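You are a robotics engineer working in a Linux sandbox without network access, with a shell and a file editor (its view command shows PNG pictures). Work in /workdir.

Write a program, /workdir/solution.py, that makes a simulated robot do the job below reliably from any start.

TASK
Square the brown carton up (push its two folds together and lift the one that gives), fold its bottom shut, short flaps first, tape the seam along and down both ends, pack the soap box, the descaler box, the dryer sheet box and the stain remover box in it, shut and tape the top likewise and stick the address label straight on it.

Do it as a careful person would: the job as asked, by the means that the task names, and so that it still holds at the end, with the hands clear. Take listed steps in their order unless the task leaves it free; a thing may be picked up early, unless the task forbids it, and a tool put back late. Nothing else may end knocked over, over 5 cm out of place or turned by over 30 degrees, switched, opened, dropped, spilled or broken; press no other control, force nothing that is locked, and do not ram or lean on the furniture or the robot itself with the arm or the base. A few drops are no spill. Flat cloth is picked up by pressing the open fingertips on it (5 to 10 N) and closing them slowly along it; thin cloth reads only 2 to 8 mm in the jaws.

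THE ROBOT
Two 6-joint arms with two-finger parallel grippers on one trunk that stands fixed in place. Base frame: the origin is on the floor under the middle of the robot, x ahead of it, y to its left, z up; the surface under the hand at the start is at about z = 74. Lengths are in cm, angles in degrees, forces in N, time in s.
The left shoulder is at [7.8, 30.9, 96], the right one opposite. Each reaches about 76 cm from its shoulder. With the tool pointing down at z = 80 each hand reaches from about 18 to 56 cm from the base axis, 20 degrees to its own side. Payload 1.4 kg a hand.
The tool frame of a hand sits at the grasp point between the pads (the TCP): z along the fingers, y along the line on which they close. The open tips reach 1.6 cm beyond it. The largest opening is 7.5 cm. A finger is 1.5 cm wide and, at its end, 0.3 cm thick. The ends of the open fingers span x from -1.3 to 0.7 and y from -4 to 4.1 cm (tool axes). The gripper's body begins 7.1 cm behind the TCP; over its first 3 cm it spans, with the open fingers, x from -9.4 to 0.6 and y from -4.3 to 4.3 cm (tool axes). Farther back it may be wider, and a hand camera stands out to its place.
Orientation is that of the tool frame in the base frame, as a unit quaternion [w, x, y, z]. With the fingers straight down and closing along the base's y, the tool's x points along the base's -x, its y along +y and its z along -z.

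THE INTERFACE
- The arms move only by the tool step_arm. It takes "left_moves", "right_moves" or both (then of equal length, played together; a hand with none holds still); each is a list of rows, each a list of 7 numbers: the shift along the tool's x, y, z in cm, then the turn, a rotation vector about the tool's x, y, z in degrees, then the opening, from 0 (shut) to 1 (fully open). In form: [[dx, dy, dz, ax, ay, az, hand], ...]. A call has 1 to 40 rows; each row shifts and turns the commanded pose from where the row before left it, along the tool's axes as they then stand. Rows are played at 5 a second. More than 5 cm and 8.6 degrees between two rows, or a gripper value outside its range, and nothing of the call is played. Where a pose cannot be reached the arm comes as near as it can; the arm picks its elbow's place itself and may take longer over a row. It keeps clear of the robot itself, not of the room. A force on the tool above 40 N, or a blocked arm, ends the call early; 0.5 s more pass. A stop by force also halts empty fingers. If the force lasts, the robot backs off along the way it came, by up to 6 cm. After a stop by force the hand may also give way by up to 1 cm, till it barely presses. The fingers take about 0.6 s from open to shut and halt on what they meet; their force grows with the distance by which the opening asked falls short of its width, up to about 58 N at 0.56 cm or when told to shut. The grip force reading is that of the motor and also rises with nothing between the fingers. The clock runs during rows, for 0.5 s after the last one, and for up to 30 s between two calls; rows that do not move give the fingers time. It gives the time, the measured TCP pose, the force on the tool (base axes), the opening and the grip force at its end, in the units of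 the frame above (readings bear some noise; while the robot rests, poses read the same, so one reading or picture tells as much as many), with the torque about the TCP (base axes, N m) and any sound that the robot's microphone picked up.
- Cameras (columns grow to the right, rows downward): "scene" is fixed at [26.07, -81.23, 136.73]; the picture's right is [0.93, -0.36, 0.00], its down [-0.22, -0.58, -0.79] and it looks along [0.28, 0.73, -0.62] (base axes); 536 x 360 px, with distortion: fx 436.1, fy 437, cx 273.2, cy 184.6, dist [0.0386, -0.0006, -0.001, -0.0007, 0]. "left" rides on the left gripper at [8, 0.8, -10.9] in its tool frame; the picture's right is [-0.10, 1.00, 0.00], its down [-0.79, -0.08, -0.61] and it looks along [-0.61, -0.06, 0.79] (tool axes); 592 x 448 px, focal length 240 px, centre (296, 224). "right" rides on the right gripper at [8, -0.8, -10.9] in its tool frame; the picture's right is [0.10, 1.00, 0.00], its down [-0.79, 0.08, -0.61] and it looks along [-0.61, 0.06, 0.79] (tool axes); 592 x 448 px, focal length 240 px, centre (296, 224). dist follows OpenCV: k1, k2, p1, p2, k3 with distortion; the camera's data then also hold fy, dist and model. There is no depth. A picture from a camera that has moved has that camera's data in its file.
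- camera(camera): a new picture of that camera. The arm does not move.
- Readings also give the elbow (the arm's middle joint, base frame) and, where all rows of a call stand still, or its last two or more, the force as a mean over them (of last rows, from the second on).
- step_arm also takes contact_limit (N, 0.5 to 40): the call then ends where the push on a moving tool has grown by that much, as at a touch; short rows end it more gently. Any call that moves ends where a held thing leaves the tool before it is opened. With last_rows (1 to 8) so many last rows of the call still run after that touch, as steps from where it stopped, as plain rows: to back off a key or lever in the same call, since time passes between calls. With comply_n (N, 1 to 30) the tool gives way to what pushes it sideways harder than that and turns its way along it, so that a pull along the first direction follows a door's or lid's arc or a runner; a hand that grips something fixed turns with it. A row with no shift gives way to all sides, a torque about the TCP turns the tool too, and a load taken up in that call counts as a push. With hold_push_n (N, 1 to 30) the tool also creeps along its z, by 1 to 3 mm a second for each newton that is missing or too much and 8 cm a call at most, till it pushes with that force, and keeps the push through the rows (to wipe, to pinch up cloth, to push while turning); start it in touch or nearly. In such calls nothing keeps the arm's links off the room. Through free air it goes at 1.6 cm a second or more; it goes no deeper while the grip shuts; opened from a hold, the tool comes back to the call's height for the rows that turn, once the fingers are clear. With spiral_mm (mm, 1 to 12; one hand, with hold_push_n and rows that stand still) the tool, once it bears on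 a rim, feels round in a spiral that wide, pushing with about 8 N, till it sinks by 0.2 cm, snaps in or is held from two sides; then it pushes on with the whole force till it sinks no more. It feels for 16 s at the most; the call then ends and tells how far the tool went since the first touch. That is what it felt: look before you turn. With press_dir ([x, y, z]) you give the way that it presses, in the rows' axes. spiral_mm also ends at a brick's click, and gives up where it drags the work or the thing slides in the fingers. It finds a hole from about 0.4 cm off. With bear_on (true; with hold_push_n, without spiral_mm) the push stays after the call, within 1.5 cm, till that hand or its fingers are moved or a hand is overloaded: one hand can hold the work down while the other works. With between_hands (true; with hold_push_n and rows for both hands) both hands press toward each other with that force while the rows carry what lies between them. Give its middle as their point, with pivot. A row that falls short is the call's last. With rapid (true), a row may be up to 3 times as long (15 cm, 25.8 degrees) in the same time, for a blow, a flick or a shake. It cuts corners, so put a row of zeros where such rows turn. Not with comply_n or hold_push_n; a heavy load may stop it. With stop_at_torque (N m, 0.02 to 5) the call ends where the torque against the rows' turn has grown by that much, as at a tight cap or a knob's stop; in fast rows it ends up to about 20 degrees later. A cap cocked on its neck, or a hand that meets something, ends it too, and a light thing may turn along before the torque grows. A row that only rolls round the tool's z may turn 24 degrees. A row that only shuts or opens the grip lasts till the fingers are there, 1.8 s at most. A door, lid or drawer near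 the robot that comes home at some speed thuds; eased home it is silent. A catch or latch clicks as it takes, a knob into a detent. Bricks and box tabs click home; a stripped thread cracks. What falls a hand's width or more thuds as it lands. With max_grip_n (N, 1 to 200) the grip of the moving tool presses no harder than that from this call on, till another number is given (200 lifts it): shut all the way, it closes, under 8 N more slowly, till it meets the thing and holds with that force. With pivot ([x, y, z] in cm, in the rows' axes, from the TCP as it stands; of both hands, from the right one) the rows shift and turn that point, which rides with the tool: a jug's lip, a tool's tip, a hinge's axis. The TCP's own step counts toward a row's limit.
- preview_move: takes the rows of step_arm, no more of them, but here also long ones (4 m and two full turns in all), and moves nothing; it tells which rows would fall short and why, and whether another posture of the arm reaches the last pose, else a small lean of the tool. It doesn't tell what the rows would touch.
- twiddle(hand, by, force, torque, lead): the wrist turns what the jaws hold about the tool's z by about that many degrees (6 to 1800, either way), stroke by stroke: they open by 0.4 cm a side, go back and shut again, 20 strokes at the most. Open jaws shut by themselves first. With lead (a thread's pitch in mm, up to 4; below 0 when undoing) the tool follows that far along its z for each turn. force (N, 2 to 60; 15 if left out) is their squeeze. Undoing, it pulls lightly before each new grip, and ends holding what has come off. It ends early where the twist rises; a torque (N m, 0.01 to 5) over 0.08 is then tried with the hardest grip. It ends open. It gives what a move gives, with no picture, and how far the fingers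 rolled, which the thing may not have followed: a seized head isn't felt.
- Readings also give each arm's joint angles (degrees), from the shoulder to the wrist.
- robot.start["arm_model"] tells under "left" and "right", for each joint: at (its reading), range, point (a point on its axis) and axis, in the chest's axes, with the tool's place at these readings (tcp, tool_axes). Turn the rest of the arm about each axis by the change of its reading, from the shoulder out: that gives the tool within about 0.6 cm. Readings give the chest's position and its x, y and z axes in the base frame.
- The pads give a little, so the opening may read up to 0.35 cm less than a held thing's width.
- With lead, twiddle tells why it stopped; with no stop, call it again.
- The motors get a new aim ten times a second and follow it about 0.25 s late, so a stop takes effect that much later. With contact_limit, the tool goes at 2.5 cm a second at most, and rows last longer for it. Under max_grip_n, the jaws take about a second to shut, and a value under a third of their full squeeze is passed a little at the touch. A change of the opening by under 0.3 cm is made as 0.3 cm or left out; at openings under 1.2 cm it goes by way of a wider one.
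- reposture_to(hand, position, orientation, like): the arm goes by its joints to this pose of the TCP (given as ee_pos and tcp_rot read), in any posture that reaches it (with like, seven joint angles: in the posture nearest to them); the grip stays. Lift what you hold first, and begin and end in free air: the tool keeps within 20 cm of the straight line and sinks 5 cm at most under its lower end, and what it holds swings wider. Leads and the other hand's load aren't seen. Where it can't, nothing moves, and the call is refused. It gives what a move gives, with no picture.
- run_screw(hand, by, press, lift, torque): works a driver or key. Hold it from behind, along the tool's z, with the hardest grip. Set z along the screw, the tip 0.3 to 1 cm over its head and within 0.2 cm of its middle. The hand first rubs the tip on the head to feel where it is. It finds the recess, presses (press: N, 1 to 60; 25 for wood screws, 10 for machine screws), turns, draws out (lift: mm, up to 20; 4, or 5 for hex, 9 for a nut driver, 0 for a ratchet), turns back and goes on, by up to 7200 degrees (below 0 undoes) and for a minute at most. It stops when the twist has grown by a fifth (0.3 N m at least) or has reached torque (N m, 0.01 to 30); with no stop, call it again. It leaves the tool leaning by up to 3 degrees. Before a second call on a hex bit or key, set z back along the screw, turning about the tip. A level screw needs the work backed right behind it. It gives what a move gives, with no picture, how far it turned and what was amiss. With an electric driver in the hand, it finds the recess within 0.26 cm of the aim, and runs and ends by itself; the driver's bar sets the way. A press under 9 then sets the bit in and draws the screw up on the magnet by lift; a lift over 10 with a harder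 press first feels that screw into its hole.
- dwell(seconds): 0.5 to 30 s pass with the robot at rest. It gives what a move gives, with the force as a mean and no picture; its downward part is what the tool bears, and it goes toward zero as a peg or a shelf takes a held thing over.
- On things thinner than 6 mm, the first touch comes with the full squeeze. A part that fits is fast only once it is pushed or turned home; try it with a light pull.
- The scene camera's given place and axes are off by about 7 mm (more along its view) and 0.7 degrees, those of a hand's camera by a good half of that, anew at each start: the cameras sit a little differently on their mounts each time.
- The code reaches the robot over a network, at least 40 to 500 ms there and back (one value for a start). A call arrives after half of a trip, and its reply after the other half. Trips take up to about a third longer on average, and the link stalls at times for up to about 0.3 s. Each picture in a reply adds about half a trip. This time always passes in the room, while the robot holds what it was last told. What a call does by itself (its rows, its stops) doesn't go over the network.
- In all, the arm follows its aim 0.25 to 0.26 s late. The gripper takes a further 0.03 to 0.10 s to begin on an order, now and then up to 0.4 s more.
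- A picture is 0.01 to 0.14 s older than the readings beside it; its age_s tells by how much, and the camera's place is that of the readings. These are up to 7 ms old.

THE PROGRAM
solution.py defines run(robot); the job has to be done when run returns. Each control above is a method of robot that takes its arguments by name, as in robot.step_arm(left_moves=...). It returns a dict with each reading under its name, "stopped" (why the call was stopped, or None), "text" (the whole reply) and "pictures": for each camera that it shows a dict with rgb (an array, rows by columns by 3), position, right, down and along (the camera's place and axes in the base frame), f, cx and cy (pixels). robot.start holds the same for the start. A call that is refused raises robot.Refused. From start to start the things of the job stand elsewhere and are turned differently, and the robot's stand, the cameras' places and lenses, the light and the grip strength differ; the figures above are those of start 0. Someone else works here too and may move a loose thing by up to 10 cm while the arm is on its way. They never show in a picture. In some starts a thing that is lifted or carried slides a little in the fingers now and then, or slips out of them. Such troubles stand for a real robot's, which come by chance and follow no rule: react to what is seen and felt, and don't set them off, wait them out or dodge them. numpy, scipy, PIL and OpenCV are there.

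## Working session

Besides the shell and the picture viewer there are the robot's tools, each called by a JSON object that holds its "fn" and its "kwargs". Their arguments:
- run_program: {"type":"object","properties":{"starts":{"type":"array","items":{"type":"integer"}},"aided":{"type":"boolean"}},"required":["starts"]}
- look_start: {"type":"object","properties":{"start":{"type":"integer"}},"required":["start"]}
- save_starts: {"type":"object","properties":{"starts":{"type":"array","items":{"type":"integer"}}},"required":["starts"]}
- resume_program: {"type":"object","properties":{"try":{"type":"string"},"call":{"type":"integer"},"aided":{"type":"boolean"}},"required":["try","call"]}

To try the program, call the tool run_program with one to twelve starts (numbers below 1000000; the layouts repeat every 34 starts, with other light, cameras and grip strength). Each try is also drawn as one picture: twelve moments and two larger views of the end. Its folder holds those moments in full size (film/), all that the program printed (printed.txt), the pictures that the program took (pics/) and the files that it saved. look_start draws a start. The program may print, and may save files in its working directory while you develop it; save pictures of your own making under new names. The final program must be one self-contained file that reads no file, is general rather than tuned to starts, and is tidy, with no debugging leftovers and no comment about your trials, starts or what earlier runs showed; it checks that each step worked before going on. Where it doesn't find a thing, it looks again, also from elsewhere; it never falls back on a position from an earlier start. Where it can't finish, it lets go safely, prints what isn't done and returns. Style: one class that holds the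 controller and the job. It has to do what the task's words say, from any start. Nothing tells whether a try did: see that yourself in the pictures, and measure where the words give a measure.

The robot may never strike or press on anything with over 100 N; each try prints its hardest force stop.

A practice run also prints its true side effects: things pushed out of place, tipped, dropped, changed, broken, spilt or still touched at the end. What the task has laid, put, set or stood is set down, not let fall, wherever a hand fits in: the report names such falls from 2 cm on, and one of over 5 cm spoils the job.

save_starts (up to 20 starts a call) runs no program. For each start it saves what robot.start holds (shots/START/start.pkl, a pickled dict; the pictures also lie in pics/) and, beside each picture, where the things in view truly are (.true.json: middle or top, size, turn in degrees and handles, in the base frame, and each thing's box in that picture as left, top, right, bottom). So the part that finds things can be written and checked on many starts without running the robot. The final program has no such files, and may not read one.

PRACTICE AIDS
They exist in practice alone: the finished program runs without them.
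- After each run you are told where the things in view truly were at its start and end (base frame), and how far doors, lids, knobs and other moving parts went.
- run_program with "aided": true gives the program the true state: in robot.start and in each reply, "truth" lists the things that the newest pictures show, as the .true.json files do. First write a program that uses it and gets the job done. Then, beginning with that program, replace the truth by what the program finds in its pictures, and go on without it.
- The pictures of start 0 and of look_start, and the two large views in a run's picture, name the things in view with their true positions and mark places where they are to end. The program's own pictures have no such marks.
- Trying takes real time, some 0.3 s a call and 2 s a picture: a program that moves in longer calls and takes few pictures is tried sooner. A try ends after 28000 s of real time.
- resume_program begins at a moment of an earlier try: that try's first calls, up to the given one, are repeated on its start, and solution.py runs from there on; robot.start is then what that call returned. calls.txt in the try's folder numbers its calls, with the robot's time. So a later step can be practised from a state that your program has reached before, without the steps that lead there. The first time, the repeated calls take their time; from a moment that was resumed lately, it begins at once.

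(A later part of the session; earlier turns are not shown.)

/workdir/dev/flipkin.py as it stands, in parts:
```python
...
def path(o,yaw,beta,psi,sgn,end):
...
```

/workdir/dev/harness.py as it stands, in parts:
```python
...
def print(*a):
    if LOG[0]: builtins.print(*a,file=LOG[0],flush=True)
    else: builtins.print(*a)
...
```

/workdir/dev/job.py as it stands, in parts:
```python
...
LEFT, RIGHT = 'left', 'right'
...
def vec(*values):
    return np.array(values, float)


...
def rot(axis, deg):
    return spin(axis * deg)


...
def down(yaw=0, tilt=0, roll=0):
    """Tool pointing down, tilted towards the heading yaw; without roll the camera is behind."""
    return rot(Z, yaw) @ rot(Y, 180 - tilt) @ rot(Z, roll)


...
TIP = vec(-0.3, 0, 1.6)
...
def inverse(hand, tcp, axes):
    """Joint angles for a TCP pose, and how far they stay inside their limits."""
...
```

```bash
cd /workdir; cat src/d_vision.py; cat dev/harness.py dev/mock.py dev/out.sh solution.py
```

```text
    # ------------------------------------------------------------------ looking

    def view(self, camera, picture):
        """A picture with its colours, its camera and the part of it that the robot leaves open."""
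        logs = np.log(cv2.GaussianBlur(np.asarray(picture['rgb'], np.float32), (0, 0), 0.7) + 6)
        view = SimpleNamespace(
            camera=camera, light=logs.mean(-1), evidence={}, position=vec(*picture['position']),
            axes=np.column_stack([picture['right'], picture['down'], picture['along']]),
            focal=vec(picture['f'], picture.get('fy', picture['f'])), middle=vec(picture['cx'], picture['cy']) - 0.5,
            bulge=picture.get('dist', [0])[0], links=np.zeros((6, 30)), play=np.repeat((0.05, 0.03), 3))
        view.pivot = view.position
        if camera != 'scene':
            tcp, axes = self.read_pose(camera)
            view.pivot, view.play = tcp, np.repeat((0.4, 0.15), 3)
            view.links[:, OFFSETS[camera]] = jacobian(camera, inverse(camera, tcp, axes)[0])
        swing = np.radians(np.cross(view.axes.T, view.pivot - view.position).T)
        view.links[:, MOUNTS[camera]] = np.block([[view.axes, np.zeros((3, 3))], [swing, view.axes]])
        view.nudge = view.links @ self.errors.mean

        tint = logs[..., [0, 2]] - logs[..., 1:2]
        table = project(view, GRID[22:52, 17:108].reshape(-1, 3))
        samples = np.column_stack([sample(np.ascontiguousarray(plane), table) for plane in (tint[..., 0], tint[..., 1], view.light)])
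        samples = samples[(norm(samples[:, :2] - TABLE_TINT - self.casts.get(camera, 0)) < 0.11) & (samples[:, 2] > 4)]
        if len(samples) > 200:
            self.casts.setdefault(camera, np.median(samples[:, :2], 0) - TABLE_TINT)
        view.level = np.median(samples[:, 2]) if len(samples) > 30 else 4.75
        tint = tint - self.casts.get(camera, 0)
        view.saturation, view.hue = norm(tint), heading(np.moveaxis(tint, -1, 0))

        solids = []
        for hand in OTHER:
            tcp, axes = self.pose(hand)
            if hand == camera:
                finger = FINGER + Y * self.gap(hand) / 2
                solids += [tcp + part @ axes.T for part in (finger, finger * vec(1, -1, 1), PALM)]
                continue
            for centre, radius in zip(*self.balls(hand, inverse(hand, tcp, axes)[0], self.gap(hand) / 7.5)):
                if (centre - view.position) @ view.axes[:, 2] > radius:
                    solids.append(centre + (radius + 1) * RING @ view.axes.T)
        view.open = 1 - cv2.dilate(cover(view, solids), np.ones((9, 9)))
        return view

    def look(self, *cameras):
        return [self.view(camera, self.robot.camera(camera=camera)['pictures'][camera]) for camera in cameras]

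    def go_and_look(self, hand, target, attempt=0, tilt=45, distance=22, height=101):
        """Bring a free hand to where its camera looks at the target; each attempt tries another side."""
        facing = heading(target - MOUNT[hand]) + (35 if hand == RIGHT else -15) * (1, 0.1, 1.7)[attempt % 3]
        options = [(0.05 * abs(turn) + 0.1 * abs(nearer),
                    (vec(*target[:2], height) - rot(Z, facing + turn) @ X * (distance - nearer), down(facing + turn, tilt - nearer)))
                   for turn in range(-60, 61, 15) for nearer in (0, 6, -6, -12)]
        pose = self.choose(hand, options, lambda pose: [(*pose, 1)], room=3)
        if pose is not None and norm(self.tip(hand) - pose[0]) > 2:
            self.travel(hand, *pose, 1)

    def look_round(self, attempt=0):
        """Pictures of the whole table, from both hands and from the scene camera."""
        views = []
        for places, tilt in (({RIGHT: -45, LEFT: 3}, 24), ({LEFT: 24, RIGHT: -18}, 38)):
            for hand, y in places.items():
                y += (0, 7, -7)[attempt % 3]
                self.travel(hand, vec(26 + tilt / 6 + 3 * attempt, y, 103), down((y - MOUNT[hand][1]) / 4, tilt), 1)
            views += self.look(LEFT, RIGHT, 'scene')
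        return views

    def trust(self, fit, least):
        """Whether enough of a fit's outline was found. A good fit also tells how the cameras sit."""
        if fit and fit.found > 0.7:
            self.learn(*fit.lesson)
        return bool(fit) and fit.found > least

    def seek(self, views, colour, shapes, height, side, yaws):
        """Find a thing anywhere on the table: the best fit of its shapes round the patches of its colour."""
        def patches(view, colour, width):
            picture = (share(view, colour) * view.open).astype(np.float32)
            return cv2.GaussianBlur(sample(picture, project(view, GRID + Z * height)), (0, 0), width)

        maps = [patches(view, colour, side / 2.5) for view in views]
        if colour in COMPANIONS:
            maps = [np.sqrt(own * patches(view, COMPANIONS[colour], 4)) for own, view in zip(maps, views)]
        density, fits = np.mean(maps, 0) * self.on_table, []
        for attempt in range(4):
            cell = np.unravel_index(density.argmax(), density.shape)
            if density[cell] < 0.01 or any(fit.found > 0.6 for fit in fits):
                break
            density = density * (norm(GRID - GRID[cell]) > side + 1)
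            for variant, shape in enumerate(shapes):
                fits.append(locate(views, self.errors, colour, shape, [vec(*GRID[cell][:2], yaw) for yaw in yaws], (5, 5, 20), min(10, side)))
                fits[-1].variant = variant
        return max(fits, key=lambda fit: fit.found, default=None)

    def find(self, what, views, *wanted, least=0.4):
        """Seek a thing in these pictures and then in new ones, from other places."""
        for attempt in range(3):
            fit = self.seek(views if views and not attempt else self.look_round(attempt), *wanted)
            if self.trust(fit, least):
                return fit
        raise RuntimeError(f'the {what} was not found')

    def find_flat_carton(self, views=None):
        self.set_carton(vec(45, 0, 0), rot(Z, 90) @ rot(X, -90), FLAT_SKEW, OPEN, OPEN)
        shape = [lambda values: self.carton_shape((*values, FLAT_SKEW, 0, 0))]
        self.take_carton_pose(*self.find('flat carton', views, 'carton', shape, 0.5, 18, range(40, 141, 10), least=0.55).values, FLAT_SKEW)

    def find_gun(self, views=None):
        self.set_gun(*self.find('tape gun', views, 'gun', [gun_shape], 5, 6, range(-30, 91, 8), least=0.5).values)

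    def find_box(self, name, views=None):
        sizes = [BOXES[name][order] for order in ([[0, 1, 2]] if views else [[0, 1, 2], [0, 2, 1], [1, 2, 0]])]
        fit = self.find(name, views, name, [lying(size) for size in sizes], 2, 5, range(0, 180, 20), least=0.45)
        self.set_box(name, fit.values, fit.values[2], sizes[fit.variant])

    def find_label(self, views=None):
        self.set_label(*self.find('label', views, 'label', [label_shape], LABEL_HEIGHT, 7, range(-45, 46, 15)).values)

    def bare_table(self, views):
        return np.max([sample(evidence(view, 'table'), project(view, GRID)) for view in views], 0) > 0.5

    def survey(self):
        """Find the table, the things of the job and what else stands about."""
        first = [self.view(camera, picture) for camera, picture in self.robot.start['pictures'].items()]
        views = self.look_round()
        bare = cv2.morphologyEx(self.bare_table(views).astype(np.uint8), cv2.MORPH_OPEN, np.ones((5, 5)))
        outlines = cv2.findContours(bare, cv2.RETR_EXTERNAL, cv2.CHAIN_APPROX_SIMPLE)[0]
        corners = np.vstack([part for part in outlines if cv2.contourArea(part) > 100])
        self.on_table = cv2.fillConvexPoly(0 * bare, cv2.convexHull(corners), 1)
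        self.find_flat_carton(views)
        self.find_gun(views)
        self.find_label(views)
        for name in BOXES:
            self.find_box(name, views)
        for view in first + views:
            view.nudge = view.links @ self.errors.mean
        things = [block(centre, axes, half + 1.5) for centre, axes, half in self.obstacles.values()]
        xs, ys, bare = GRID[:, 0, 0], GRID[0, :, 1], self.bare_table(first + views)
        strange = ~bare & (np.max([sample(view.open * (1 - cover(view, things)), project(view, GRID)) for view in views], 0) > 0.9)
        middle = np.abs(ys + 15) < 42
        self.table_edge = xs[(bare[:, middle].mean(1) > 0.35).argmax()]
        back = min(xs[(xs > self.table_edge + 30) & (strange[:, middle].sum(1) > 18)], default=xs[-1])
        left = min(ys[(ys > 20) & (strange[(xs > self.table_edge + 3) & (xs < back - 4)].sum(0) > 2)], default=ys[-1])
        self.obstacles['back'] = (vec(back + 20, 0, TABLE), np.eye(3), vec(20, 100, 27))
        self.obstacles['left'] = (vec(self.table_edge + 30, left + 20, TABLE), np.eye(3), vec(30, 20, 7))
        self.gun_home = self.gun
        self.choose_spot()

    def carton_shape(self, values):
        """Walls and flaps of the carton, from its place, heading, skew and the upper long flaps' angles."""
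        x, y, yaw, skew, far, near = values
        across, plates = rot(Z, -skew) @ Y, []
        long, short = CREASES
        walls = [(X * long, across, short, SHORT_HINGE), (-X * long, -across, short, SHORT_HINGE),
                 (-across * short, X, long, HALF_HIGH), (across * short, -X, long, HALF_HIGH)]
        for (middle, along, half, hinge), upper, lower in zip(walls, (*self.upper[:2], far, near), self.lower):
            inward = vec(-along[1], along[0], 0)
            plates.append(block(middle - inward * CARD / 2, np.column_stack([along, inward, Z]), vec(half, CARD / 2, hinge)))
            for end, angle in ((1, upper), (-1, lower)):
                ray, inner = (inward * sin(a) + end * Z * cos(a) for a in (angle, angle + 90))
                plates.append(block(middle + end * Z * hinge + (ray * FLAP - inner * CARD) / 2,
                                    np.column_stack([along, inner, ray]), vec(half - 0.25, CARD / 2, FLAP / 2)))
        centre, axes = self.carton_pose(x, y, yaw, skew)
        return [centre + plate @ axes.T for plate in plates]

    def carton_pose(self, x, y, yaw, skew):
        """Centre and axes of the carton, resting on the table the way it does."""
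        if self.axes[2, 2] < 0.5:
            height = CARD + CREASES[1] * cos(skew)
        else:
            height = HALF_HIGH + (CARD if self.lower == SHUT else FLAP)
        return vec(x, y, TABLE + height), rot(Z, yaw - heading(self.axes[:, 0])) @ self.axes

    def take_carton_pose(self, x, y, yaw, skew):
        self.set_carton(*self.carton_pose(x, y, yaw, skew), skew)

    def fit_carton(self, views, radius, skews=(0,)):
        yaw = heading(self.axes[:, 0])
        guesses = [vec(*self.centre[:2], yaw + turn, self.skew + skew, *self.upper[2:])
                   for turn in ((0, -12, 12, -24, 24) if radius > 5 else (0,)) for skew in skews]
        flaps = 12 if 10 < self.upper[2] < 80 else 3
        skew = 0.1 if self.skew == FLAT_SKEW else 2 if max(self.upper + self.lower) > 60 else 10
        return locate(views, self.errors, 'carton', self.carton_shape, guesses, (4, 4, 10, skew, flaps, flaps), radius)

    def see_carton(self, hands=(LEFT, RIGHT), skews=(0,)):
        for attempt in range(3):
            for hand in hands:
                self.go_and_look(hand, self.centre, attempt)
            views = self.look('scene', *hands)
            for radius in (4, 12):
                fit = self.fit_carton(views, radius, skews)
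                if self.trust(fit, 0.6):
                    self.take_carton_pose(*fit.values[:4])
                    return
        raise RuntimeError('the carton is not standing as it should')

    def see_folds(self):
        fit = self.fit_carton(self.look(LEFT, RIGHT, 'scene'), 4)
        if not self.trust(fit, 0.6):
            return False
        self.take_carton_pose(*fit.values[:3], FLAT_SKEW)
        return True

    def see_seam(self):
        fit = self.fit_carton(self.look(LEFT, RIGHT, 'scene'), 2)
        if fit.found > 0.55:
            self.take_carton_pose(*fit.values[:4])

    def see_again(self, hand, colour, shape, values, least):
        """Place and heading of a thing that the hand is about to take, or None if it is not there."""
        views = self.look(hand, 'scene')
        for radius, turns in ((3, (0,)), (12, range(-45, 46, 15))):
            fit = locate(views, self.errors, colour, shape, [vec(*values) + turn * Z for turn in turns], (3, 3, 15), radius)
            if fit.doubt[:2].max() < 1 and self.trust(fit, least):
                return fit.values
        return None

    def see_gun(self):
        values = self.see_again(RIGHT, 'gun', gun_shape, self.gun, 0.5)
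        if values is None:
            self.find_gun()
        else:
            self.set_gun(*values)

    def see_box(self, hand, name):
        centre, axes, _ = self.obstacles[name]
        values = self.see_again(hand, name, lying(self.sizes[name]), (*centre[:2], heading(axes[:, 0])), 0.5)
        if values is None:
            self.find_box(name)
        else:
            self.set_box(name, values, values[2])

    def see_label(self):
        values = self.see_again(LEFT, 'label', label_shape, (*self.label[0][:2], self.label[1]), 0.45)
        if values is None:
            self.find_label()
        else:
            self.set_label(*values)
"""Development harness: logging, checkpoints, truth in place of vision, mock robot."""
import sys,os,pickle,glob,time,traceback,inspect
sys.path.insert(0,'/workdir/dev')
import job
from job import *
from scipy.optimize import least_squares
np.set_printoptions(precision=1,suppress=True,linewidth=220)
SKIP=('robot','reading','T','random')
import builtins
LOG=[None]
def print(*a):
    if LOG[0]: builtins.print(*a,file=LOG[0],flush=True)
    else: builtins.print(*a)
def carton_truth(T,lastn=None):
    M={'':(0,-7.6,0),'back wall':(0,7.6,0),'left wall':(10.65,0,0),'right wall':(-10.65,0,0)}
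    for e,k in(('bottom',-1),('top',1)):
        M.update({f'front {e} flap':(0,-7.5,5.05*k),f'back {e} flap':(0,7.5,5.05*k),f'left {e} flap':(10.6,0,4.7*k),f'right {e} flap':(-10.6,0,4.7*k)})
    ns=[t['n'] for n,t in T.items() if n.startswith('brown carton') and 'inside' not in n]
    ok=[k for k in ns if ns.count(k)>=4]
    if not ok: return None
    nn=max(ok); a,b=[],[]
    for k,m in M.items():
        t=T.get(('brown carton '+k).strip())
        if t and t['n']>=nn: a.append(m); b.append(t['pivot'] if 'flap' in k else t['centre'])
    a,b=np.array(a),np.array(b); sh0=0
    for k,f in(('left wall',1),('right wall',1),('back wall',-1)):
        t=T.get('brown carton '+k)
        if t and t['n']>=nn: sh0=np.radians(t['now']-90)*f
    def model(sh): q=a.copy(); q[:,0]+=a[:,1]*np.sin(sh); q[:,1]*=np.cos(sh); return q
    q=model(sh0); R0=Rotation.align_vectors(b-b.mean(0),q-q.mean(0))[0]
    res=lambda x:np.r_[(x[3:6]+Rotation.from_rotvec(x[:3]).apply(model(x[6]))-b).ravel(),(x[6]-sh0)*(30 if sh0 else .05)]
    x=least_squares(res,np.r_[R0.as_rotvec(),b.mean(0),sh0]).x; R=Rotation.from_rotvec(x[:3]).as_matrix()
    fl={''.join(w[0] if w!='bottom' else 'B' for w in n.split()[2:-1]):t['now'] for n,t in sorted(T.items()) if t['n']>=nn and n.endswith('flap')}
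    return x[3:6],R,-np.degrees(x[6]),fl,nn
def flat_truth(T):
    """centre and heading of u (to the left) of the flat carton"""
    M={'':(0,7.5),'back wall':(0,-7.5),'left wall':(0,10.5),'right wall':(0,-10.5)}
    for e,k in(('bottom',-1),('top',1)):
        M.update({f'front {e} flap':(8.9*k,7.5),f'back {e} flap':(8.9*k,-7.5),f'left {e} flap':(8.5*k,10.5),f'right {e} flap':(8.5*k,-10.5)})
    a,b=[],[]
    for k,m in M.items():
        t=T.get(('brown carton '+k).strip())
        if t: a.append(complex(*m)); b.append(complex(*t['centre'][:2]))
    a,b=np.array(a),np.array(b); r=((b-b.mean())*np.conj(a-a.mean())).sum(); r/=abs(r); c=b.mean()-r*a.mean()
    return vec(c.real,c.imag,TABLE+0.5),np.degrees(np.angle(r))+90
def thing_truth(T,name):
    if name=='carton': c,y=flat_truth(T); return vec(*c[:2],y)
    t=T.get({'gun':'red tape gun','label':'address label'}.get(name,name))
    if t is None: return np.full(3,np.nan)
    return vec(*(t['handles'][0]+rot(Z,t['yaw'])@ROLL if name=='gun' else t['centre'])[:2],t['yaw']+90*(name=='label'))
def belief(p,name):
    if name=='carton': return vec(*p.centre[:2],heading(p.axes[:,0]))
    if name=='gun': return p.gun.copy()
    if name=='label': c,y=p.label; return vec(*c[:2],y)
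    c,R,_=p.obstacles[name]; return vec(*c[:2],heading(R[:,0]))
def thing_error(p,T,name):
    e=belief(p,name)-thing_truth(T,name); e[2]=wrap(e[2],180); return e
def survey_report(p,T):
    return ' '.join(f'{n[:4]}{thing_error(p,T,n)}' for n in('carton','gun','label',*BOXES))+f" edge {p.table_edge:.0f} back {p.obstacles['back'][0][0]-20:.0f} left {p.obstacles['left'][0][1]-20:.0f}"
class Proxy:
    def __init__(s,robot,n=0):
        s.r=robot; s.n=n; s.start=robot.start; s.T={}; s.Refused=robot.Refused; s.note(robot.start); s.mock=type(robot).__name__=='Mock'; s.t0=time.time()
    def note(s,r):
        for t in r.get('truth',[]): s.T[t['name']]=dict(t,n=s.n)
    def carton(s):
        c=carton_truth(s.T)
        if c is None or c[4]!=s.n: return ''
        p,R,sk,fl,_=c
        return f' C{p} y{heading(R[:,0]):.0f} uz{np.degrees(np.arcsin(R[2,0])):.0f} w{heading((np.cross(R[:,0],Z)@R[:,2],R[2,2])):.0f} sk{sk:.0f} '+' '.join(f'{k}{v:.0f}' for k,v in fl.items() if abs(v)>2.5 and not 88.5<v<91.5)
    def where(s):
        return '/'.join(f'{f.function}:{f.lineno}' for f in inspect.stack(0)[2:] if f.filename.endswith('job.py') and f.function not in('play','move','run','<lambda>','work'))[:60]
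    def camera(s,camera):
        r=s.r.camera(camera=camera); s.n+=1; s.note(r)
        if not s.mock:
            with open('shots.pkl','ab') as o: pickle.dump(dict(n=s.n,camera=camera,where=s.where(),T=s.T,state=s.p.state(),reading={k:v for k,v in s.p.reading.items() if k not in('pictures','truth')},pic=r['pictures'][camera]),o)
        return r
    def step_arm(s,**kw):
        p=s.p; warn=''; aim=dict(p.command)
        for h in OTHER:
            P,R,g=aim[h]
            for row in kw.get(h+'_moves',[]): P,R,g=P+R@row[:3],R@spin(row[3:6]),row[6]
            aim[h]=(P,R,g)
        old_aim=p.command; p.command=aim
        try: return s.step2(kw)
        finally: p.command=old_aim
    def step2(s,kw):
        p=s.p; warn=''
        for h in OTHER:
            if h+'_moves' in kw:
                m=inverse(h,*p.command[h][:2])
                if m[1]<3: warn+=f' !!{h} margin {m[1]:.0f} {m[0]}'
                if s.mock:
                    c=p.clearance(h,m[0],p.command[h][2],ignore=list(p.obstacles)+['table'])
                    if c<0:
                        a,ra=p.balls(h,m[0],p.command[h][2]); b,rb=p.balls(OTHER[h],p.joints(OTHER[h]),p.aim[OTHER[h]][2])
                        D=norm(a[:,None]-b[None])-ra[:,None]-rb; i,j=np.unravel_index(D.argmin(),D.shape)
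                        warn+=f' !!{h} arms {D.min():.1f} ball {i}/{len(a)} {a[i]} vs {j}/{len(b)} trunk {min((box_distance(a,t)-ra).min() for t in TRUNK):.1f}'
        r=s.r.step_arm(**kw); s.n+=1; s.note(r); old=p.reading; p.reading=r
        o=f'#{s.n} {s.where()}'
        for h in OTHER:
            if h+'_moves' in kw: o+=f' {h[0].upper()}{p.tip(h)} e{norm(p.read_pose(h)[0]-p.command[h][0]):.1f} F{norm(p.force(h)):.0f} g{p.gap(h):.2f}'
        extra={k:v for k,v in r.items() if not k.startswith(('left_','right_','chest')) and k not in('t','text','truth','pictures','arm_model','stops so far') and 'joints allow' not in k and v}
        for l in r['text'].split('\n'):
            if 'leant' in l: warn+=' !!'+l
        if 'label' in o and not s.mock:
            t=s.T['address label']; warn+=f" LAB{'?' if t['n']<s.n else ''}{vec(*t['centre'])} y{t['yaw']:.0f} t{t['tilt']} z{t['foot_top_z']} {t['size']}"
        if not s.mock:
            print(o+s.carton()+warn,str(extra)[:200] if extra else '')
            with open('log.pkl','ab') as f: pickle.dump((s.n,dict(p.command),p.errors.mean,{k:v for k,v in r.items() if k!='pictures'}),f)
        elif warn: print(o+warn)
        return r
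PUSH=job.pushing
class Mock:
    mock=True
    class Refused(Exception): pass
    def __init__(s,n):
        from viz import truth
        s.start=pickle.load(open(f'/workdir/shots/{n%34}/start.pkl','rb')); s.start['truth']=list(truth(n).values()); s.rows=0; s.layout=n%34; s.pushes=[]
        def spy(hand,p,axes,*a,**k):
            P,R=PUSH(hand,p,axes,*a,**k); pt=k.get('point',a[2] if len(a)>2 else TIP); s.pushes=s.pushes[-40:]+[(hand,P-R@pt,R,p-axes@pt,axes)]; return P,R
        job.pushing=spy
    def step_arm(s,**k):
        r={a:b for a,b in s.start.items() if a not in('truth','pictures')}; r['stopped']=None; r['text']=''
        for h in OTHER:
            p,R,g=s.p.command[h]
            for hh,P1,R1,P0,R0 in s.pushes[::-1]:
                if hh==h and np.abs(R1-R).max()<1e-6 and norm(P1-p)<4: p,R=P0+p-P1,R0; break
            q=Rotation.from_matrix(R).as_quat(); r[h+'_ee_pos']=list(p); r[h+'_tcp_rot']=[q[3],*q[:3]]
            for row in k.get(h+'_moves',[]):
                assert norm(row[:3])<=5 and norm(row[3:6])<=8.6,row
        s.rows+=max(len(k.get(h+'_moves',[])) for h in OTHER)
        return r
    def camera(s,camera): return {'pictures':s.start['pictures']}
class Dev(Packer):
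    """truth in place of vision"""
    def __init__(s,robot,load=None):
        px=Proxy(robot); px.p=s
        if px.mock: robot.p=s
        else:
            LOG[0]=open('log.txt','w')
            if not load: pickle.dump({k:v for k,v in robot.start.items()},open('start.pkl','wb'))
        Packer.__init__(s,px)
        if load:
            d=pickle.load(open(load,'rb')); px.n=d.pop('n'); T=d.pop('T'); px.T={**T,**{k:dict(v,n=px.n) for k,v in px.T.items()}} if not px.mock else T
            r=d.pop('reading'); s.__dict__.update(d)
            if px.mock or 'left_ee_pos' not in s.reading: s.reading=r
    def state(s): return {k:v for k,v in s.__dict__.items() if k not in SKIP}
    def save(s,name):
        if s.robot.mock: return
        pickle.dump(dict(s.state(),n=s.robot.n,T=s.robot.T,reading={k:v for k,v in s.reading.items() if k!='pictures'}),open(f'{name}.pkl','wb')); print('CKPT',name,'call',s.robot.n)
    def shoot(s,*cams):
        for c in cams: s.robot.camera(camera=c)
    def true_carton(s):
        p,R,sk,fl,n=carton_truth(s.robot.T)
        if n<s.robot.n-3: print('   stale truth',n)
        for flip in (np.diag([1,1,1]),np.diag([1,-1,-1]),np.diag([-1,-1,1]),np.diag([-1,1,-1])):
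            if np.trace(s.axes.T@R@flip)>2: break
        R=R@flip
        return p,heading(R[:,0]),sk*(-flip[0,0]*flip[1,1])
    def trust(s,fit,least):
        s.q=fit.found if fit else 0; return Packer.trust(s,fit,least)
    def fit_carton(s,*a,**k):
        f=Packer.fit_carton(s,*a,**k); s.q=f.found; s.flaps_seen=f.values[4:]
        if f.found<0.6: print('   low carton fit q%.2f'%f.found,f.values)
        return f
    def report_carton(s,before):
        p,yaw,sk=s.true_carton(); print('   saw carton: moved',s.centre-before,'err',s.centre-p,'yaw %.1f skew %.1f'%(wrap(heading(s.axes[:,0])-yaw),s.skew-sk),'flaps',s.flaps_seen,'q%.2f'%s.q)
    def see_carton(s,hands=(LEFT,RIGHT),skews=(0,)):
        if s.robot.mock:
            for h in hands: s.go_and_look(h,s.centre)
            return
        b=s.centre; Packer.see_carton(s,hands,skews); s.report_carton(b)
    def see_seam(s):
        if not s.robot.mock: b=s.centre; Packer.see_seam(s); s.report_carton(b)
    def see_folds(s):
        if s.robot.mock: return True
        r=Packer.see_folds(s); print('   saw folds',r,thing_error(s,s.robot.T,'carton'),'q%.2f'%s.q,'offsets',s.errors.mean[:12]); return r
    def checked(s,name,f,*a):
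        if s.robot.mock: return
        b=belief(s,name); f(s,*a); print('   saw',name,'moved',belief(s,name)-b,'err',thing_error(s,s.robot.T,name),'q%.2f'%s.q)
    def see_label(s): s.checked('label',Packer.see_label)
    def see_gun(s): s.checked('gun',Packer.see_gun)
    def see_box(s,hand,name): s.checked(name,Packer.see_box,hand,name)
    def look(s,*c):
        return [] if s.robot.mock else Packer.look(s,*c)
    def feel_table(s,h):
        if not s.robot.mock: Packer.feel_table(s,h)
    def survey(s):
        T=s.robot.T
        if not s.robot.mock:
            Packer.survey(s); print('  ',survey_report(s,s.robot.T)); print('   spot',vec(*s.spot),'gun',s.gun,'flat',s.centre,'%.0f'%heading(s.axes[:,0]),'offsets',s.errors.mean[:12]); return
        s.look_round(); c,yaw=flat_truth(T); s.set_carton(c,rot(Z,yaw)@rot(X,-90),FLAT_SKEW,OPEN,OPEN)
        w=pickle.load(open('/workdir/dev/world.pkl','rb'))[s.robot.r.layout]; s.table_edge=5*round(w['edge']/5); g=w['gun']
        if s.robot.r.layout in (23,33): s.table_edge=20
        hy=T['pump housing']['centre'][1] if 'pump housing' in T else {2:56,3:56,16:56,23:36,24:56,25:41,29:46,30:41}[s.robot.r.layout]
        if g[1]>0 or g[2]>35: g=vec(s.table_edge+16,hy-101,10)
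        s.set_gun(*(vec(g[0],g[1],0)+rot(Z,g[2])@ROLL)[:2],g[2])
        s.obstacles['back']=(vec(s.table_edge+64,0,TABLE),np.eye(3),vec(20,100,27)); s.obstacles['left']=(vec(s.table_edge+30,min(50,hy-6)+20,TABLE),np.eye(3),vec(30,20,7))
        s.gun_home=s.gun; s.choose_spot(); print('   edge',s.table_edge,'spot',vec(*s.spot),'gun',s.gun,'flat',s.centre,'%.0f'%heading(s.axes[:,0]))
        for n in BOXES: s.set_box(n,T[n]['centre'],T[n]['yaw'])
        s.set_label(*thing_truth(T,'label'))
    def gap(s,h):
        if not s.robot.mock: return Packer.gap(s,h)
        f=inspect.stack(0)[1].function
        return 2.2 if 'gun' in f else BOXES[inspect.stack(0)[1].frame.f_locals['name']][1] if 'box' in f else 0.3
    def choose(s,hand,options,poses,*a,**k):
        o=Packer.choose(s,hand,options,poses,*a,**k)
        if inspect.stack(0)[2].function not in('grasp_cost','<listcomp>','pack') and (s.verbose or s.chosen_cost>4): print('   chose',inspect.stack(0)[1].function,inspect.stack(0)[2].function,hand,'cost %.1f'%s.chosen_cost,'base',[round(c,2) for c,x in options if x is o])
        return o
    verbose=False
    def far_flap_angle(s): return Packer.far_flap_angle(s)
    def trace(s,t):
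        if not s.robot.mock: print('      ',t)
    def move_box(s,hand,name,places):
        a=s.obstacles[name][0]; r=Packer.move_box(s,hand,name,places); print('   moved',name[:4],hand[0],a[:2],'->',s.obstacles[name][0][:2],len(places),'c%.1f'%s.chosen_cost); return r
def stages(p,names):
    for n in names:
        p.save(n if not os.path.exists(n+'.pkl') else n+'2')
        if not p.robot.mock: print('==',n)
        try: getattr(p,n)()
        except RuntimeError as e:
            print('FAILED',n,e); p.robot.mock or builtins.print('FAILED',n,e); return False
    p.save('end'); return True
ALL=['survey','clear_space','square_up','bring_to_work_spot','stand_up','fold_flaps','turn_for_taping','tape_seam','turn_over','pack','fold_flaps','turn_for_taping','tape_seam','see_carton','take_label','stick_label','return_gun']
import sys,importlib.util,time,os; sys.path.insert(0,'/workdir/dev'); os.chdir('/workdir/tmp')
from harness import Mock
sp=importlib.util.spec_from_file_location('sol','/workdir/solution.py'); m=importlib.util.module_from_spec(sp); sp.loader.exec_module(m)
for a in sys.argv[1:]:
    t=time.time(); r=Mock(int(a)); print('START',a); m.run(r); print('calls',r.p.robot.n,'rows',r.rows,'cpu %.0f'%(time.time()-t))
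#!/bin/bash
# print the log of the newest run (or of the given ones)
cd /workdir/runs; d=${1:-$(ls -d */ | tail -1)}; cat $d/log.txt | cut -c1-${2:-230}
import sys; sys.path.insert(0,'/workdir/dev')
from harness import *
def run(robot):
    p=Dev(robot)
    stages(p,ALL)
```

```bash
cd /workdir; cat src/b_vision.py; cat dev/build.py; cat runs/071_start3/printed.txt | head -30
```

```text
# Colours as (hue, its spread, least saturation) of the logarithms of red and of blue over green.
COLOURS = {'carton': (-55, 19, 0.25), 'tape': (-58, 16, 0.75), 'gun': (-8, 17, 0.5), 'table': (145, 30, 0.12),
           'soap box': (-84, 11, 0.35), 'descaler box': (143, 25, 0.42),
           'dryer sheet box': (30, 20, 0.22), 'stain remover box': (-152, 25, 0.25)}
COMPANIONS = {'label': 'feeder', 'gun': 'tape'}  # the colour that goes with a thing's own
DISC = cv2.getStructuringElement(cv2.MORPH_ELLIPSE, (5, 5))
TABLE_TINT = vec(-0.16, 0.11)
CORNERS = vec(*[(x, y, z) for x in (-1, 1) for y in (-1, 1) for z in (-1, 1)])
RING = np.column_stack([cos(np.arange(0, 360, 24)), sin(np.arange(0, 360, 24)), np.zeros(15)])
FINGER = vec((0.6, 0, 1.6), (-1, 0, 1.6), (-1, 0.3, 1.6), (0.6, 0, -7.1), (0.6, 3, -5.8), (0.6, 3, -7.1), (-9, 0, -6.3))
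PALM = vec(-4.4, 0, -10) + CORNERS * vec(5, 4.6, 3.3)


def ramp(value, middle, width):
    return np.clip((value - middle) / width + 0.5, 0, 1)


def project(view, points, nudge=None):
    """Pixels of points; the nudge is how far the camera is turned about its pivot and shifted."""
    nudge = view.nudge if nudge is None else nudge
    local = ((points - view.pivot - nudge[3:]) @ spin(nudge[:3]) + view.pivot - view.position) @ view.axes
    xy = local[..., :2] / np.maximum(local[..., 2:], 0.5)
    return xy * (1 + view.bulge * np.minimum((xy**2).sum(-1, keepdims=True), 1)) * view.focal + view.middle


def sample(image, pixels):
    """The image's values at these pixels, zero outside of it."""
    flat = np.clip(pixels, -9, 2000).reshape(-1, 1, 2).astype(np.float32)
    parts = [cv2.remap(image, flat[i:i + 30000], None, cv2.INTER_LINEAR) for i in range(0, len(flat), 30000)]
    return np.concatenate(parts or [np.zeros(0)]).reshape(pixels.shape[:-1])


def cover(view, solids):
    """Mask of what these convex solids hide."""
    mask = np.zeros(view.light.shape, np.float32)
    for solid in solids:
        hull = cv2.convexHull(project(view, solid).astype(np.float32))
        cv2.fillConvexPoly(mask, np.round(hull * 8).astype(np.int32), 1, shift=3)
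    return mask


def share(view, colour):
    """How much each pixel has of this colour."""
    if colour == 'label':
        return ramp(view.light - view.level, 0.1, 0.3) * (1 - ramp(view.saturation, 0.15, 0.06))
    if colour == 'feeder':
        return 1 - ramp(view.light - view.level, -0.6, 0.3)
    hue, spread, least = COLOURS[colour]
    return ramp(view.saturation, least, 0.35 * least) * (1 - ramp(np.abs(wrap(view.hue - hue)), spread, 8))


def evidence(view, colour):
    """Picture that is 1 on things of this colour, -1 on others and 0 where it cannot be told."""
    if colour not in view.evidence:
        own, coloured = share(view, colour), ramp(view.saturation, 0.27, 0.1)
        other = np.maximum(coloured, share(view, 'table'))
        if colour not in BOXES:
            other = np.maximum(other, ramp(view.light, 4.4, 0.2))
        if colour == 'table':
            own = own * (1 - share(view, 'descaler box')) * (1 - share(view, 'feeder'))
        telling = (own - other * (1 - own)) * ramp(view.light, 2.6, 0.3) if colour in COLOURS else 2 * own - 1
        if colour in BOXES:  # they have white bands and lettering
            telling = (telling + 0.7 * (1 - other) * (1 - own) * ramp(view.light - view.level, -1, 0.3)).astype(np.float32)
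            telling = cv2.morphologyEx(cv2.morphologyEx(telling, cv2.MORPH_CLOSE, DISC), cv2.MORPH_OPEN, DISC)
        view.evidence[colour] = (telling * view.open).astype(np.float32)
    return view.evidence[colour]


def outline(view, solids, spacing=5):
    """Points on the silhouette of convex solids, as weights of their corners, and its outward normals."""
    corners = np.vstack(solids)
    pixels, ahead = project(view, corners), (corners - view.position) @ view.axes[:, 2] > 2
    weights, normals, first = [np.zeros((0, len(corners)))], [np.zeros((0, 2))], 0
    for solid in solids:
        hull = first + cv2.convexHull(pixels[first:first + len(solid)].astype(np.float32), returnPoints=False)[:, 0]
        first += len(solid)
        for a, b in zip(hull, np.roll(hull, -1)):
            edge = pixels[b] - pixels[a]
            if ahead[a] and ahead[b] and norm(edge) > 2:
                count = int(np.clip(norm(edge) / spacing, 1, 30))
                t = (np.arange(count) + 0.5) / count
                weights.append(np.zeros((count, len(corners))))
                weights[-1][:, a], weights[-1][:, b] = 1 - t, t
                normals.append(np.tile(vec(edge[1], -edge[0]) / norm(edge), (count, 1)))
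    weights, normals = np.vstack(weights), np.vstack(normals)
    outside = sample(cover(view, solids), project(view, weights @ corners) + 2.5 * normals) < 0.5
    return weights[outside], normals[outside]


def match_edges(view, colour, solids, reach):
    """For points of the silhouette that are in sight: weights, normals, where the edge was found and how plain it is."""
    weights, normals = outline(view, solids)
    pixels, steps = project(view, weights @ np.vstack(solids)), np.arange(-reach - 3, reach + 3.1, 0.5)
    profiles = sample(evidence(view, colour), pixels[:, None] + normals[:, None] * steps[:, None])
    windows, taper = np.lib.stride_tricks.sliding_window_view(profiles, 13, axis=1), vec(1, 2, 3, 3, 3, 2) / 14
    inside, outside = windows[..., :6] @ taper, -windows[..., :6:-1] @ taper
    plain = np.minimum(inside, outside)
    best = (inside + outside + plain - 0.2 * np.abs(steps[6:-6]) / reach).argmax(1)
    seen = np.abs(profiles[:, 2 * reach - 1:2 * reach + 14]).mean(1) > 0.45
    plain = plain[np.arange(len(best)), best]
    keep = seen | (plain > 0.3)
    return weights[keep], normals[keep], (pixels + normals * steps[6 + best, None])[keep], plain[keep]


def search(view, colour, solids, shifts):
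    """How well the solids, moved by each of the shifts, explain the picture."""
    weights, normals = outline(view, solids, 8)
    if len(weights) < 6:
        return np.zeros(len(shifts))
    points, picture = weights @ np.vstack(solids), cv2.blur(evidence(view, colour), (3, 3))
    pixels = project(view, points + shifts[:, None])
    margin = np.clip(0.9 * view.focal[0] / norm(points.mean(0) - view.position), 2.5, 7) * normals
    inside, outside = sample(picture, pixels - margin), sample(picture, pixels + margin)
    return (inside - 0.7 * outside * np.maximum(inside, 0.3)).mean(1) / 1.7


def locate(views, errors, colour, shape, guesses, leeway, radius):
    """Fit a shape to its outline in several pictures, each of whose cameras may be a little off.

    shape(values) gives convex solids; the first two values are its place, which is sought within the
    radius round each guess. The result has the values, the cameras' nudges and the share of the outline found.
    """
    links, play = np.vstack([view.links for view in views]), np.concatenate([view.play for view in views])
    nudges, spread = links @ errors.mean, links @ errors.spread @ links.T + np.diag(play**2)
    steps = np.linspace(-radius, radius, 2 * min(radius, 8) + 1)
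    shifts = vec(*[(x, y, 0) for x in steps for y in steps])
    near, best = [], None
    for view, nudge, variance in zip(views, nudges.reshape(-1, 6), np.diag(spread).reshape(-1, 6)):
        view.nudge = nudge
        sway = np.radians(np.sqrt(variance[:3].max())) * norm(vec(*guesses[0][:2], TABLE) - view.pivot)
        near.append(norm(shifts[:, None] - shifts) < min(1 + 3 * sway, 7))
    for guess in guesses:
        scores = vec(*[search(view, colour, shape(guess), shifts) for view in views]) - 0.004 * norm(shifts)
        total = sum(np.where(close, np.maximum(score, 0), 0).max(1) + 0.2 * score for score, close in zip(scores, near))
        if best is None or total.max() > best[0]:
            best = (total.max(), guess, total.argmax(), scores)
    _, start, index, scores = best
    own = [np.where(close[index], score, -9).argmax() if score[close[index]].max() > 0.15 else index for score, close in zip(scores, near)]
    count, fitted = len(start), [SimpleNamespace(**vars(view)) for view in views]
    state = prior = np.r_[start[:2] + shifts[index, :2], start[2:], nudges]
    firmness = block_diag(np.diag(1 / vec(*leeway)**2), np.linalg.inv(spread))
    for turn, reach in enumerate((7, 7, 5, 3, 3, 2)):
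        solids = shape(state[:count])
        matches = [match_edges(view, colour, [solid + (shifts[i] - shifts[index]) * (turn == 0) for solid in solids], reach)
                   for view, i in zip(fitted, own)]

        def misfit(values, corners=np.vstack(solids)):
            return np.concatenate([((project(view, weights @ corners, nudge) - found) * normals).sum(1) for view, nudge,
                                   (weights, normals, found, _) in zip(views, values[count:].reshape(-1, 6), matches)])

        trust = np.concatenate([ramp(plain, 0.35, 0.3) / (1 + len(plain) / 25) for *_, plain in matches])
        misses, probes = misfit(state), state + 0.01 * np.eye(len(state))
        slopes = (np.column_stack([misfit(probe, np.vstack(shape(probe[:count]))) for probe in probes[:count]]
                                  + [misfit(probe) for probe in probes[count:]]) - misses[:, None]) / 0.01
        step = 0 * state
        for scale in ((30, 8, 3) if turn == 0 else (reach, reach / 2, reach / 2)):
            weighted = slopes.T * trust / (1 + ((misses + slopes @ step) / scale)**2)
            normal = weighted @ slopes + firmness
            step = np.linalg.solve(normal, firmness @ (prior - state) - weighted @ misses)
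        state = state + step
        for view, nudge in zip(fitted, state[count:].reshape(-1, 6)):
            view.nudge = nudge
    plain, covariance = np.concatenate([plain for *_, plain in matches]), np.linalg.inv(normal)
    return SimpleNamespace(values=state[:count], doubt=np.sqrt(np.diag(covariance))[:count], views=fitted,
                           lesson=(links, play, state[count:], covariance[count:, count:]),
                           found=((plain > 0.25) & (np.abs(misses + slopes @ step) < 1.8)).sum() / (len(plain) + 5))


def block(centre, axes, half):
    return centre + (CORNERS * half) @ axes.T


def lying(size, height=TABLE):
    """Shape of a block on the table, from its place and heading."""
    return lambda values: [block(vec(*values[:2], height + size[2] / 2), rot(Z, values[2]), size / 2)]


def label_shape(values):
    return lying(LABEL, TABLE + LABEL_HEIGHT)(values)


def gun_shape(values):
    """The tape gun's red parts, its handle and the hub of its roll, from the roll's place and the heading."""
    roll, axes = vec(*values[:2], TABLE + GUN_HEIGHT), rot(Z, values[2])
    return [block(roll + axes @ (HANDLE[0] - ROLL), axes, HANDLE[1]), roll + HUB[0] * Z + HUB[1] * RING]
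import glob,sys
src=''.join(open(f).read() for f in sorted(glob.glob('/workdir/src/*.py')))
open('/workdir/dev/job.py','w').write(src)
CKPT survey call 0
== survey
#1 travel:477/look_round:554 R[ 29.3 -45.3 102. ] e0.4 F2 g7.50 C[42.4 -9.1 74.6] y90 uz0 w0 sk88  
#2 travel:477/look_round:554 L[ 28.9   3.1 101.9] e0.1 F4 g7.50 C[42.4 -9.  74.6] y90 uz0 w0 sk88  
#6 travel:477/look_round:554 L[ 29.1  28.1 102. ] e0.1 F2 g7.50 C[42.4 -9.  74.7] y90 uz1 w1 sk88  
#7 travel:477/look_round:554 R[ 29.1 -18.1 102.1] e0.2 F1 g7.50 C[42.4 -9.  74.7] y90 uz0 w1 sk88  
   edge 25.0 spot [ 41.  -20.1] gun [ 38.4 -44.4  76.9] 10 flat [42.4 -9.  74.5] 90
CKPT clear_space call 10
== clear_space
CKPT square_up call 10
== square_up
#11 travel:477/open_tube:681/square_up:643 L[42.4 10.6 80.1] e0.1 F0 g0.00 C[42.4 -9.  74.6] y90 uz0 w0 sk88  
#12 travel:477/open_tube:682/square_up:643 R[ 42.5 -29.5  79.7] e0.2 F1 g1.46 C[42.4 -9.  74.6] y90 uz1 w0 sk88  
#15 both:679/open_tube:689/square_up:643 L[42.3 10.7 74.4] e1.2 F6 g0.00 R[ 42.7 -29.8  75. ] e1.4 F6 g1.41 C[42.4 -9.  74.6] y90 uz1 w0 sk88  
#16 both:679/open_tube:690/square_up:643 L[42.5  9.6 74.5] e1.4 F6 g0.00 R[ 42.1 -27.3  74.4] e0.5 F1 g1.46 C[42.5 -8.5 74.6] y89 uz1 w-0 sk88  
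#17 both:679/open_tube:704/square_up:643 L[42.3  8.7 74.8] e9.6 F23 g0.00 R[ 41.9 -26.2  75. ] e10.4 F24 g1.25 C[42.4 -8.4 74.8] y89 uz1 w-1 sk86  
#18 both:679/open_tube:704/square_up:643 L[42.3  8.7 74.8] e9.6 F22 g0.00 R[ 41.8 -25.9  77.5] e10.0 F24 g1.25 C[42.4 -8.2 76.1] y89 uz0 w-0 sk76  
#19 both:679/open_tube:704/square_up:643 L[42.4  9.1 74.6] e4.6 F12 g0.00 R[ 41.9 -24.3  82.2] e4.9 F12 g1.37 C[42.4 -7.2 78.5] y89 uz1 w-0 sk56  
#20 both:679/open_tube:710/square_up:643 L[42.6  9.8 74.5] e1.2 F3 g0.00 R[41.4 -7.6 86.2] e2.4 F6 g1.41 C[41.6 -1.2 81.6] y84 uz7 w0 sk-45  
#21 open_tube:713/square_up:643 L[42.1 23.  85.7] e0.4 F1 g0.00 C[41.5  1.3 80.6] y85 uz-0 w-0 sk-34  
#22 both:679/open_tube:714/square_up:643 R[42.7 -2.2 84.6] e2.9 F9 g1.46 C[42.1  4.  79.6] y86 uz-0 w0 sk-45  
#23 both:679/open_tube:715/square_up:643 R[ 42.5 -19.8  87. ] e0.3 F2 g1.46 C[41.7 -1.4 81.9] y86 uz0 w0 sk2  
#24 open_tube:717/square_up:643 R[ 42.5 -23.8  91.4] e0.6 F1 g1.46 C[41.7 -1.4 81.9] y86 uz0 w0 sk2  
#25 travel:477/go_and_look:527/open_tube:718/square_up:643 L[ 30.3  16.1 100.9] e0.2 F1 g7.50 C[41.7 -1.4 81.9] y86 uz0 w0 sk2  
#26 travel:477/go_and_look:527/open_tube:718/square_up:643 R[ 35.5 -23.4 101. ] e0.1 F0 g7.50 C[41.7 -1.4 81.9] y86 uz0 w0 sk2  
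   saw carton off [-0.7  1.1  0.1] yaw -3.9 skew 10.0->1.5 FIT err [ 0.2  0.  -0.   0.6] [ 1.  -0.7] q0.94 [0.3 0.3 0.6 0.6]
CKPT bring_to_work_spot call 29
== bring_to_work_spot
#30 travel:477/carry:1066/bring_to_work_spot:731 L[42.7 14.4 79.7] e0.4 F4 g0.00 C[41.7 -1.4 81.9] y86 uz0 w0 sk2  
#31 travel:477/carry:1066/bring_to_work_spot:731 R[ 40.9 -16.9  79.6] e0.5 F2 g0.00 C[41.7 -1.4 81.8] y86 uz0 w-0 sk2  
```

```bash
cd /workdir; export OMP_NUM_THREADS=1 OPENBLAS_NUM_THREADS=1; python dev/build.py; timeout 500 python dev/mock.py 3 22 2>&1 | cut -c1-220
```

```text
START 3
   edge 25 spot [ 41.  -19.7] gun [ 51.9 -39.2  12.6] flat [42.4 -9.  74.5] 90
#37 leave_far_flap:1027/stand_up:937 R[ 46.3 -17.3 100.2] e0.0 F1 g0.30 !!right margin 3 [  8.8  31.3  57.5  85.5 -32.6 -79.5]
FAILED fold_flaps the right arm has no clear way to [ 46. -23. 100.]
calls 39 rows 370 cpu 4
START 22
   edge 35 spot [ 45. -21.] gun [ 64.1 -56.9   3.8] flat [ 50.2 -22.1  74.5] 93
   moved drye l [42.9  5.3] -> [44.  7.] 114 c0.1
#43 stand_up:934 R[ 51.8 -14.   96.7] e0.0 F0 g0.30 !!right margin 0 [ 11.7  49.3  35.2  87.9 -32.2 -76.1]
#46 leave_far_flap:1027/stand_up:937 R[ 51.8 -17.3 100.2] e0.0 F0 g0.30 !!right margin -21 [  7.8  56.3  13.8 104.9 -32.7 -80.8]
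FAILED fold_flaps the right arm has no clear way to [ 52. -23. 100.]
calls 48 rows 427 cpu 6
```

```bash
cd /workdir; cat > tmp/t1.py <<'E'
import sys; sys.path.insert(0,'/workdir/dev')
from job import *
np.set_printoptions(precision=0,suppress=True)
for x,y,yaw in ((39,-13,90),(39.5,-13,90),(44,-13,90),(44,-13,100),(44,-13,80),(44,-18,90),(44,-8,90)):
    g=rot(Z,yaw); c=vec(x,y,74+12.45+4.7)
    out=[]
    for tilt in (33,45):
        for w,lean in ((4,0),(5.5,0),(9,0),(9,-15),(9,-25)):
            p=c+g@vec(-5-(w-4)*np.tan(np.radians(tilt)),-7.5,w); R=g@rot(X,lean)@down(0,tilt)
            out.append('%3.0f'%inverse(RIGHT,p-R@TIP,R)[1])
        out.append('|')
    # left
    for a,lever in((52,1.9),(33,1.9)):
        R=g@down(200,a); p=c+g@vec(11.3 if a==52 else 5,lever-7.5,5.9 if a==52 else 2); out.append('%3.0f'%inverse(LEFT,p-R@TIP,R)[1])
    R=g@down(200,52); p=c+g@vec(17,-4,7); out.append('%3.0f'%inverse(LEFT,p-R@TIP,R)[1])
    R=g@down(200,33); p=c+g@vec(5.8,-3.2,-3); out.append('%3.0f'%inverse(LEFT,p-R@TIP,R)[1])
    print(x,y,yaw,' '.join(out))
E
python tmp/t1.py
```

```text
39 -13 90  14  10  -1  23  32 |  16  10  -4  19  21 |  58  34  54  53
39.5 -13 90  14   9  -2  23  32 |  15  10  -5  18  21 |  58  32  53  53
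44 -13 90   4  -1 -23  18  32 |   7   0 -25  14  22 |  56   2  52  37
44 -13 100 -18 -25 -40   6  21 | -21 -29 -48  -5   9 |  65  23  61  46
44 -13 80  16  12   1  27  42 |  23  18   4  28  35 |  38 -20  43  23
44 -18 90  -1  -7 -29  12  23 |  -2  -9 -36   4  12 |  48 -23  56  17
44 -8 90   7   2 -19  22  39 |  14   8 -10  23  32 |  52  27  48  49
```

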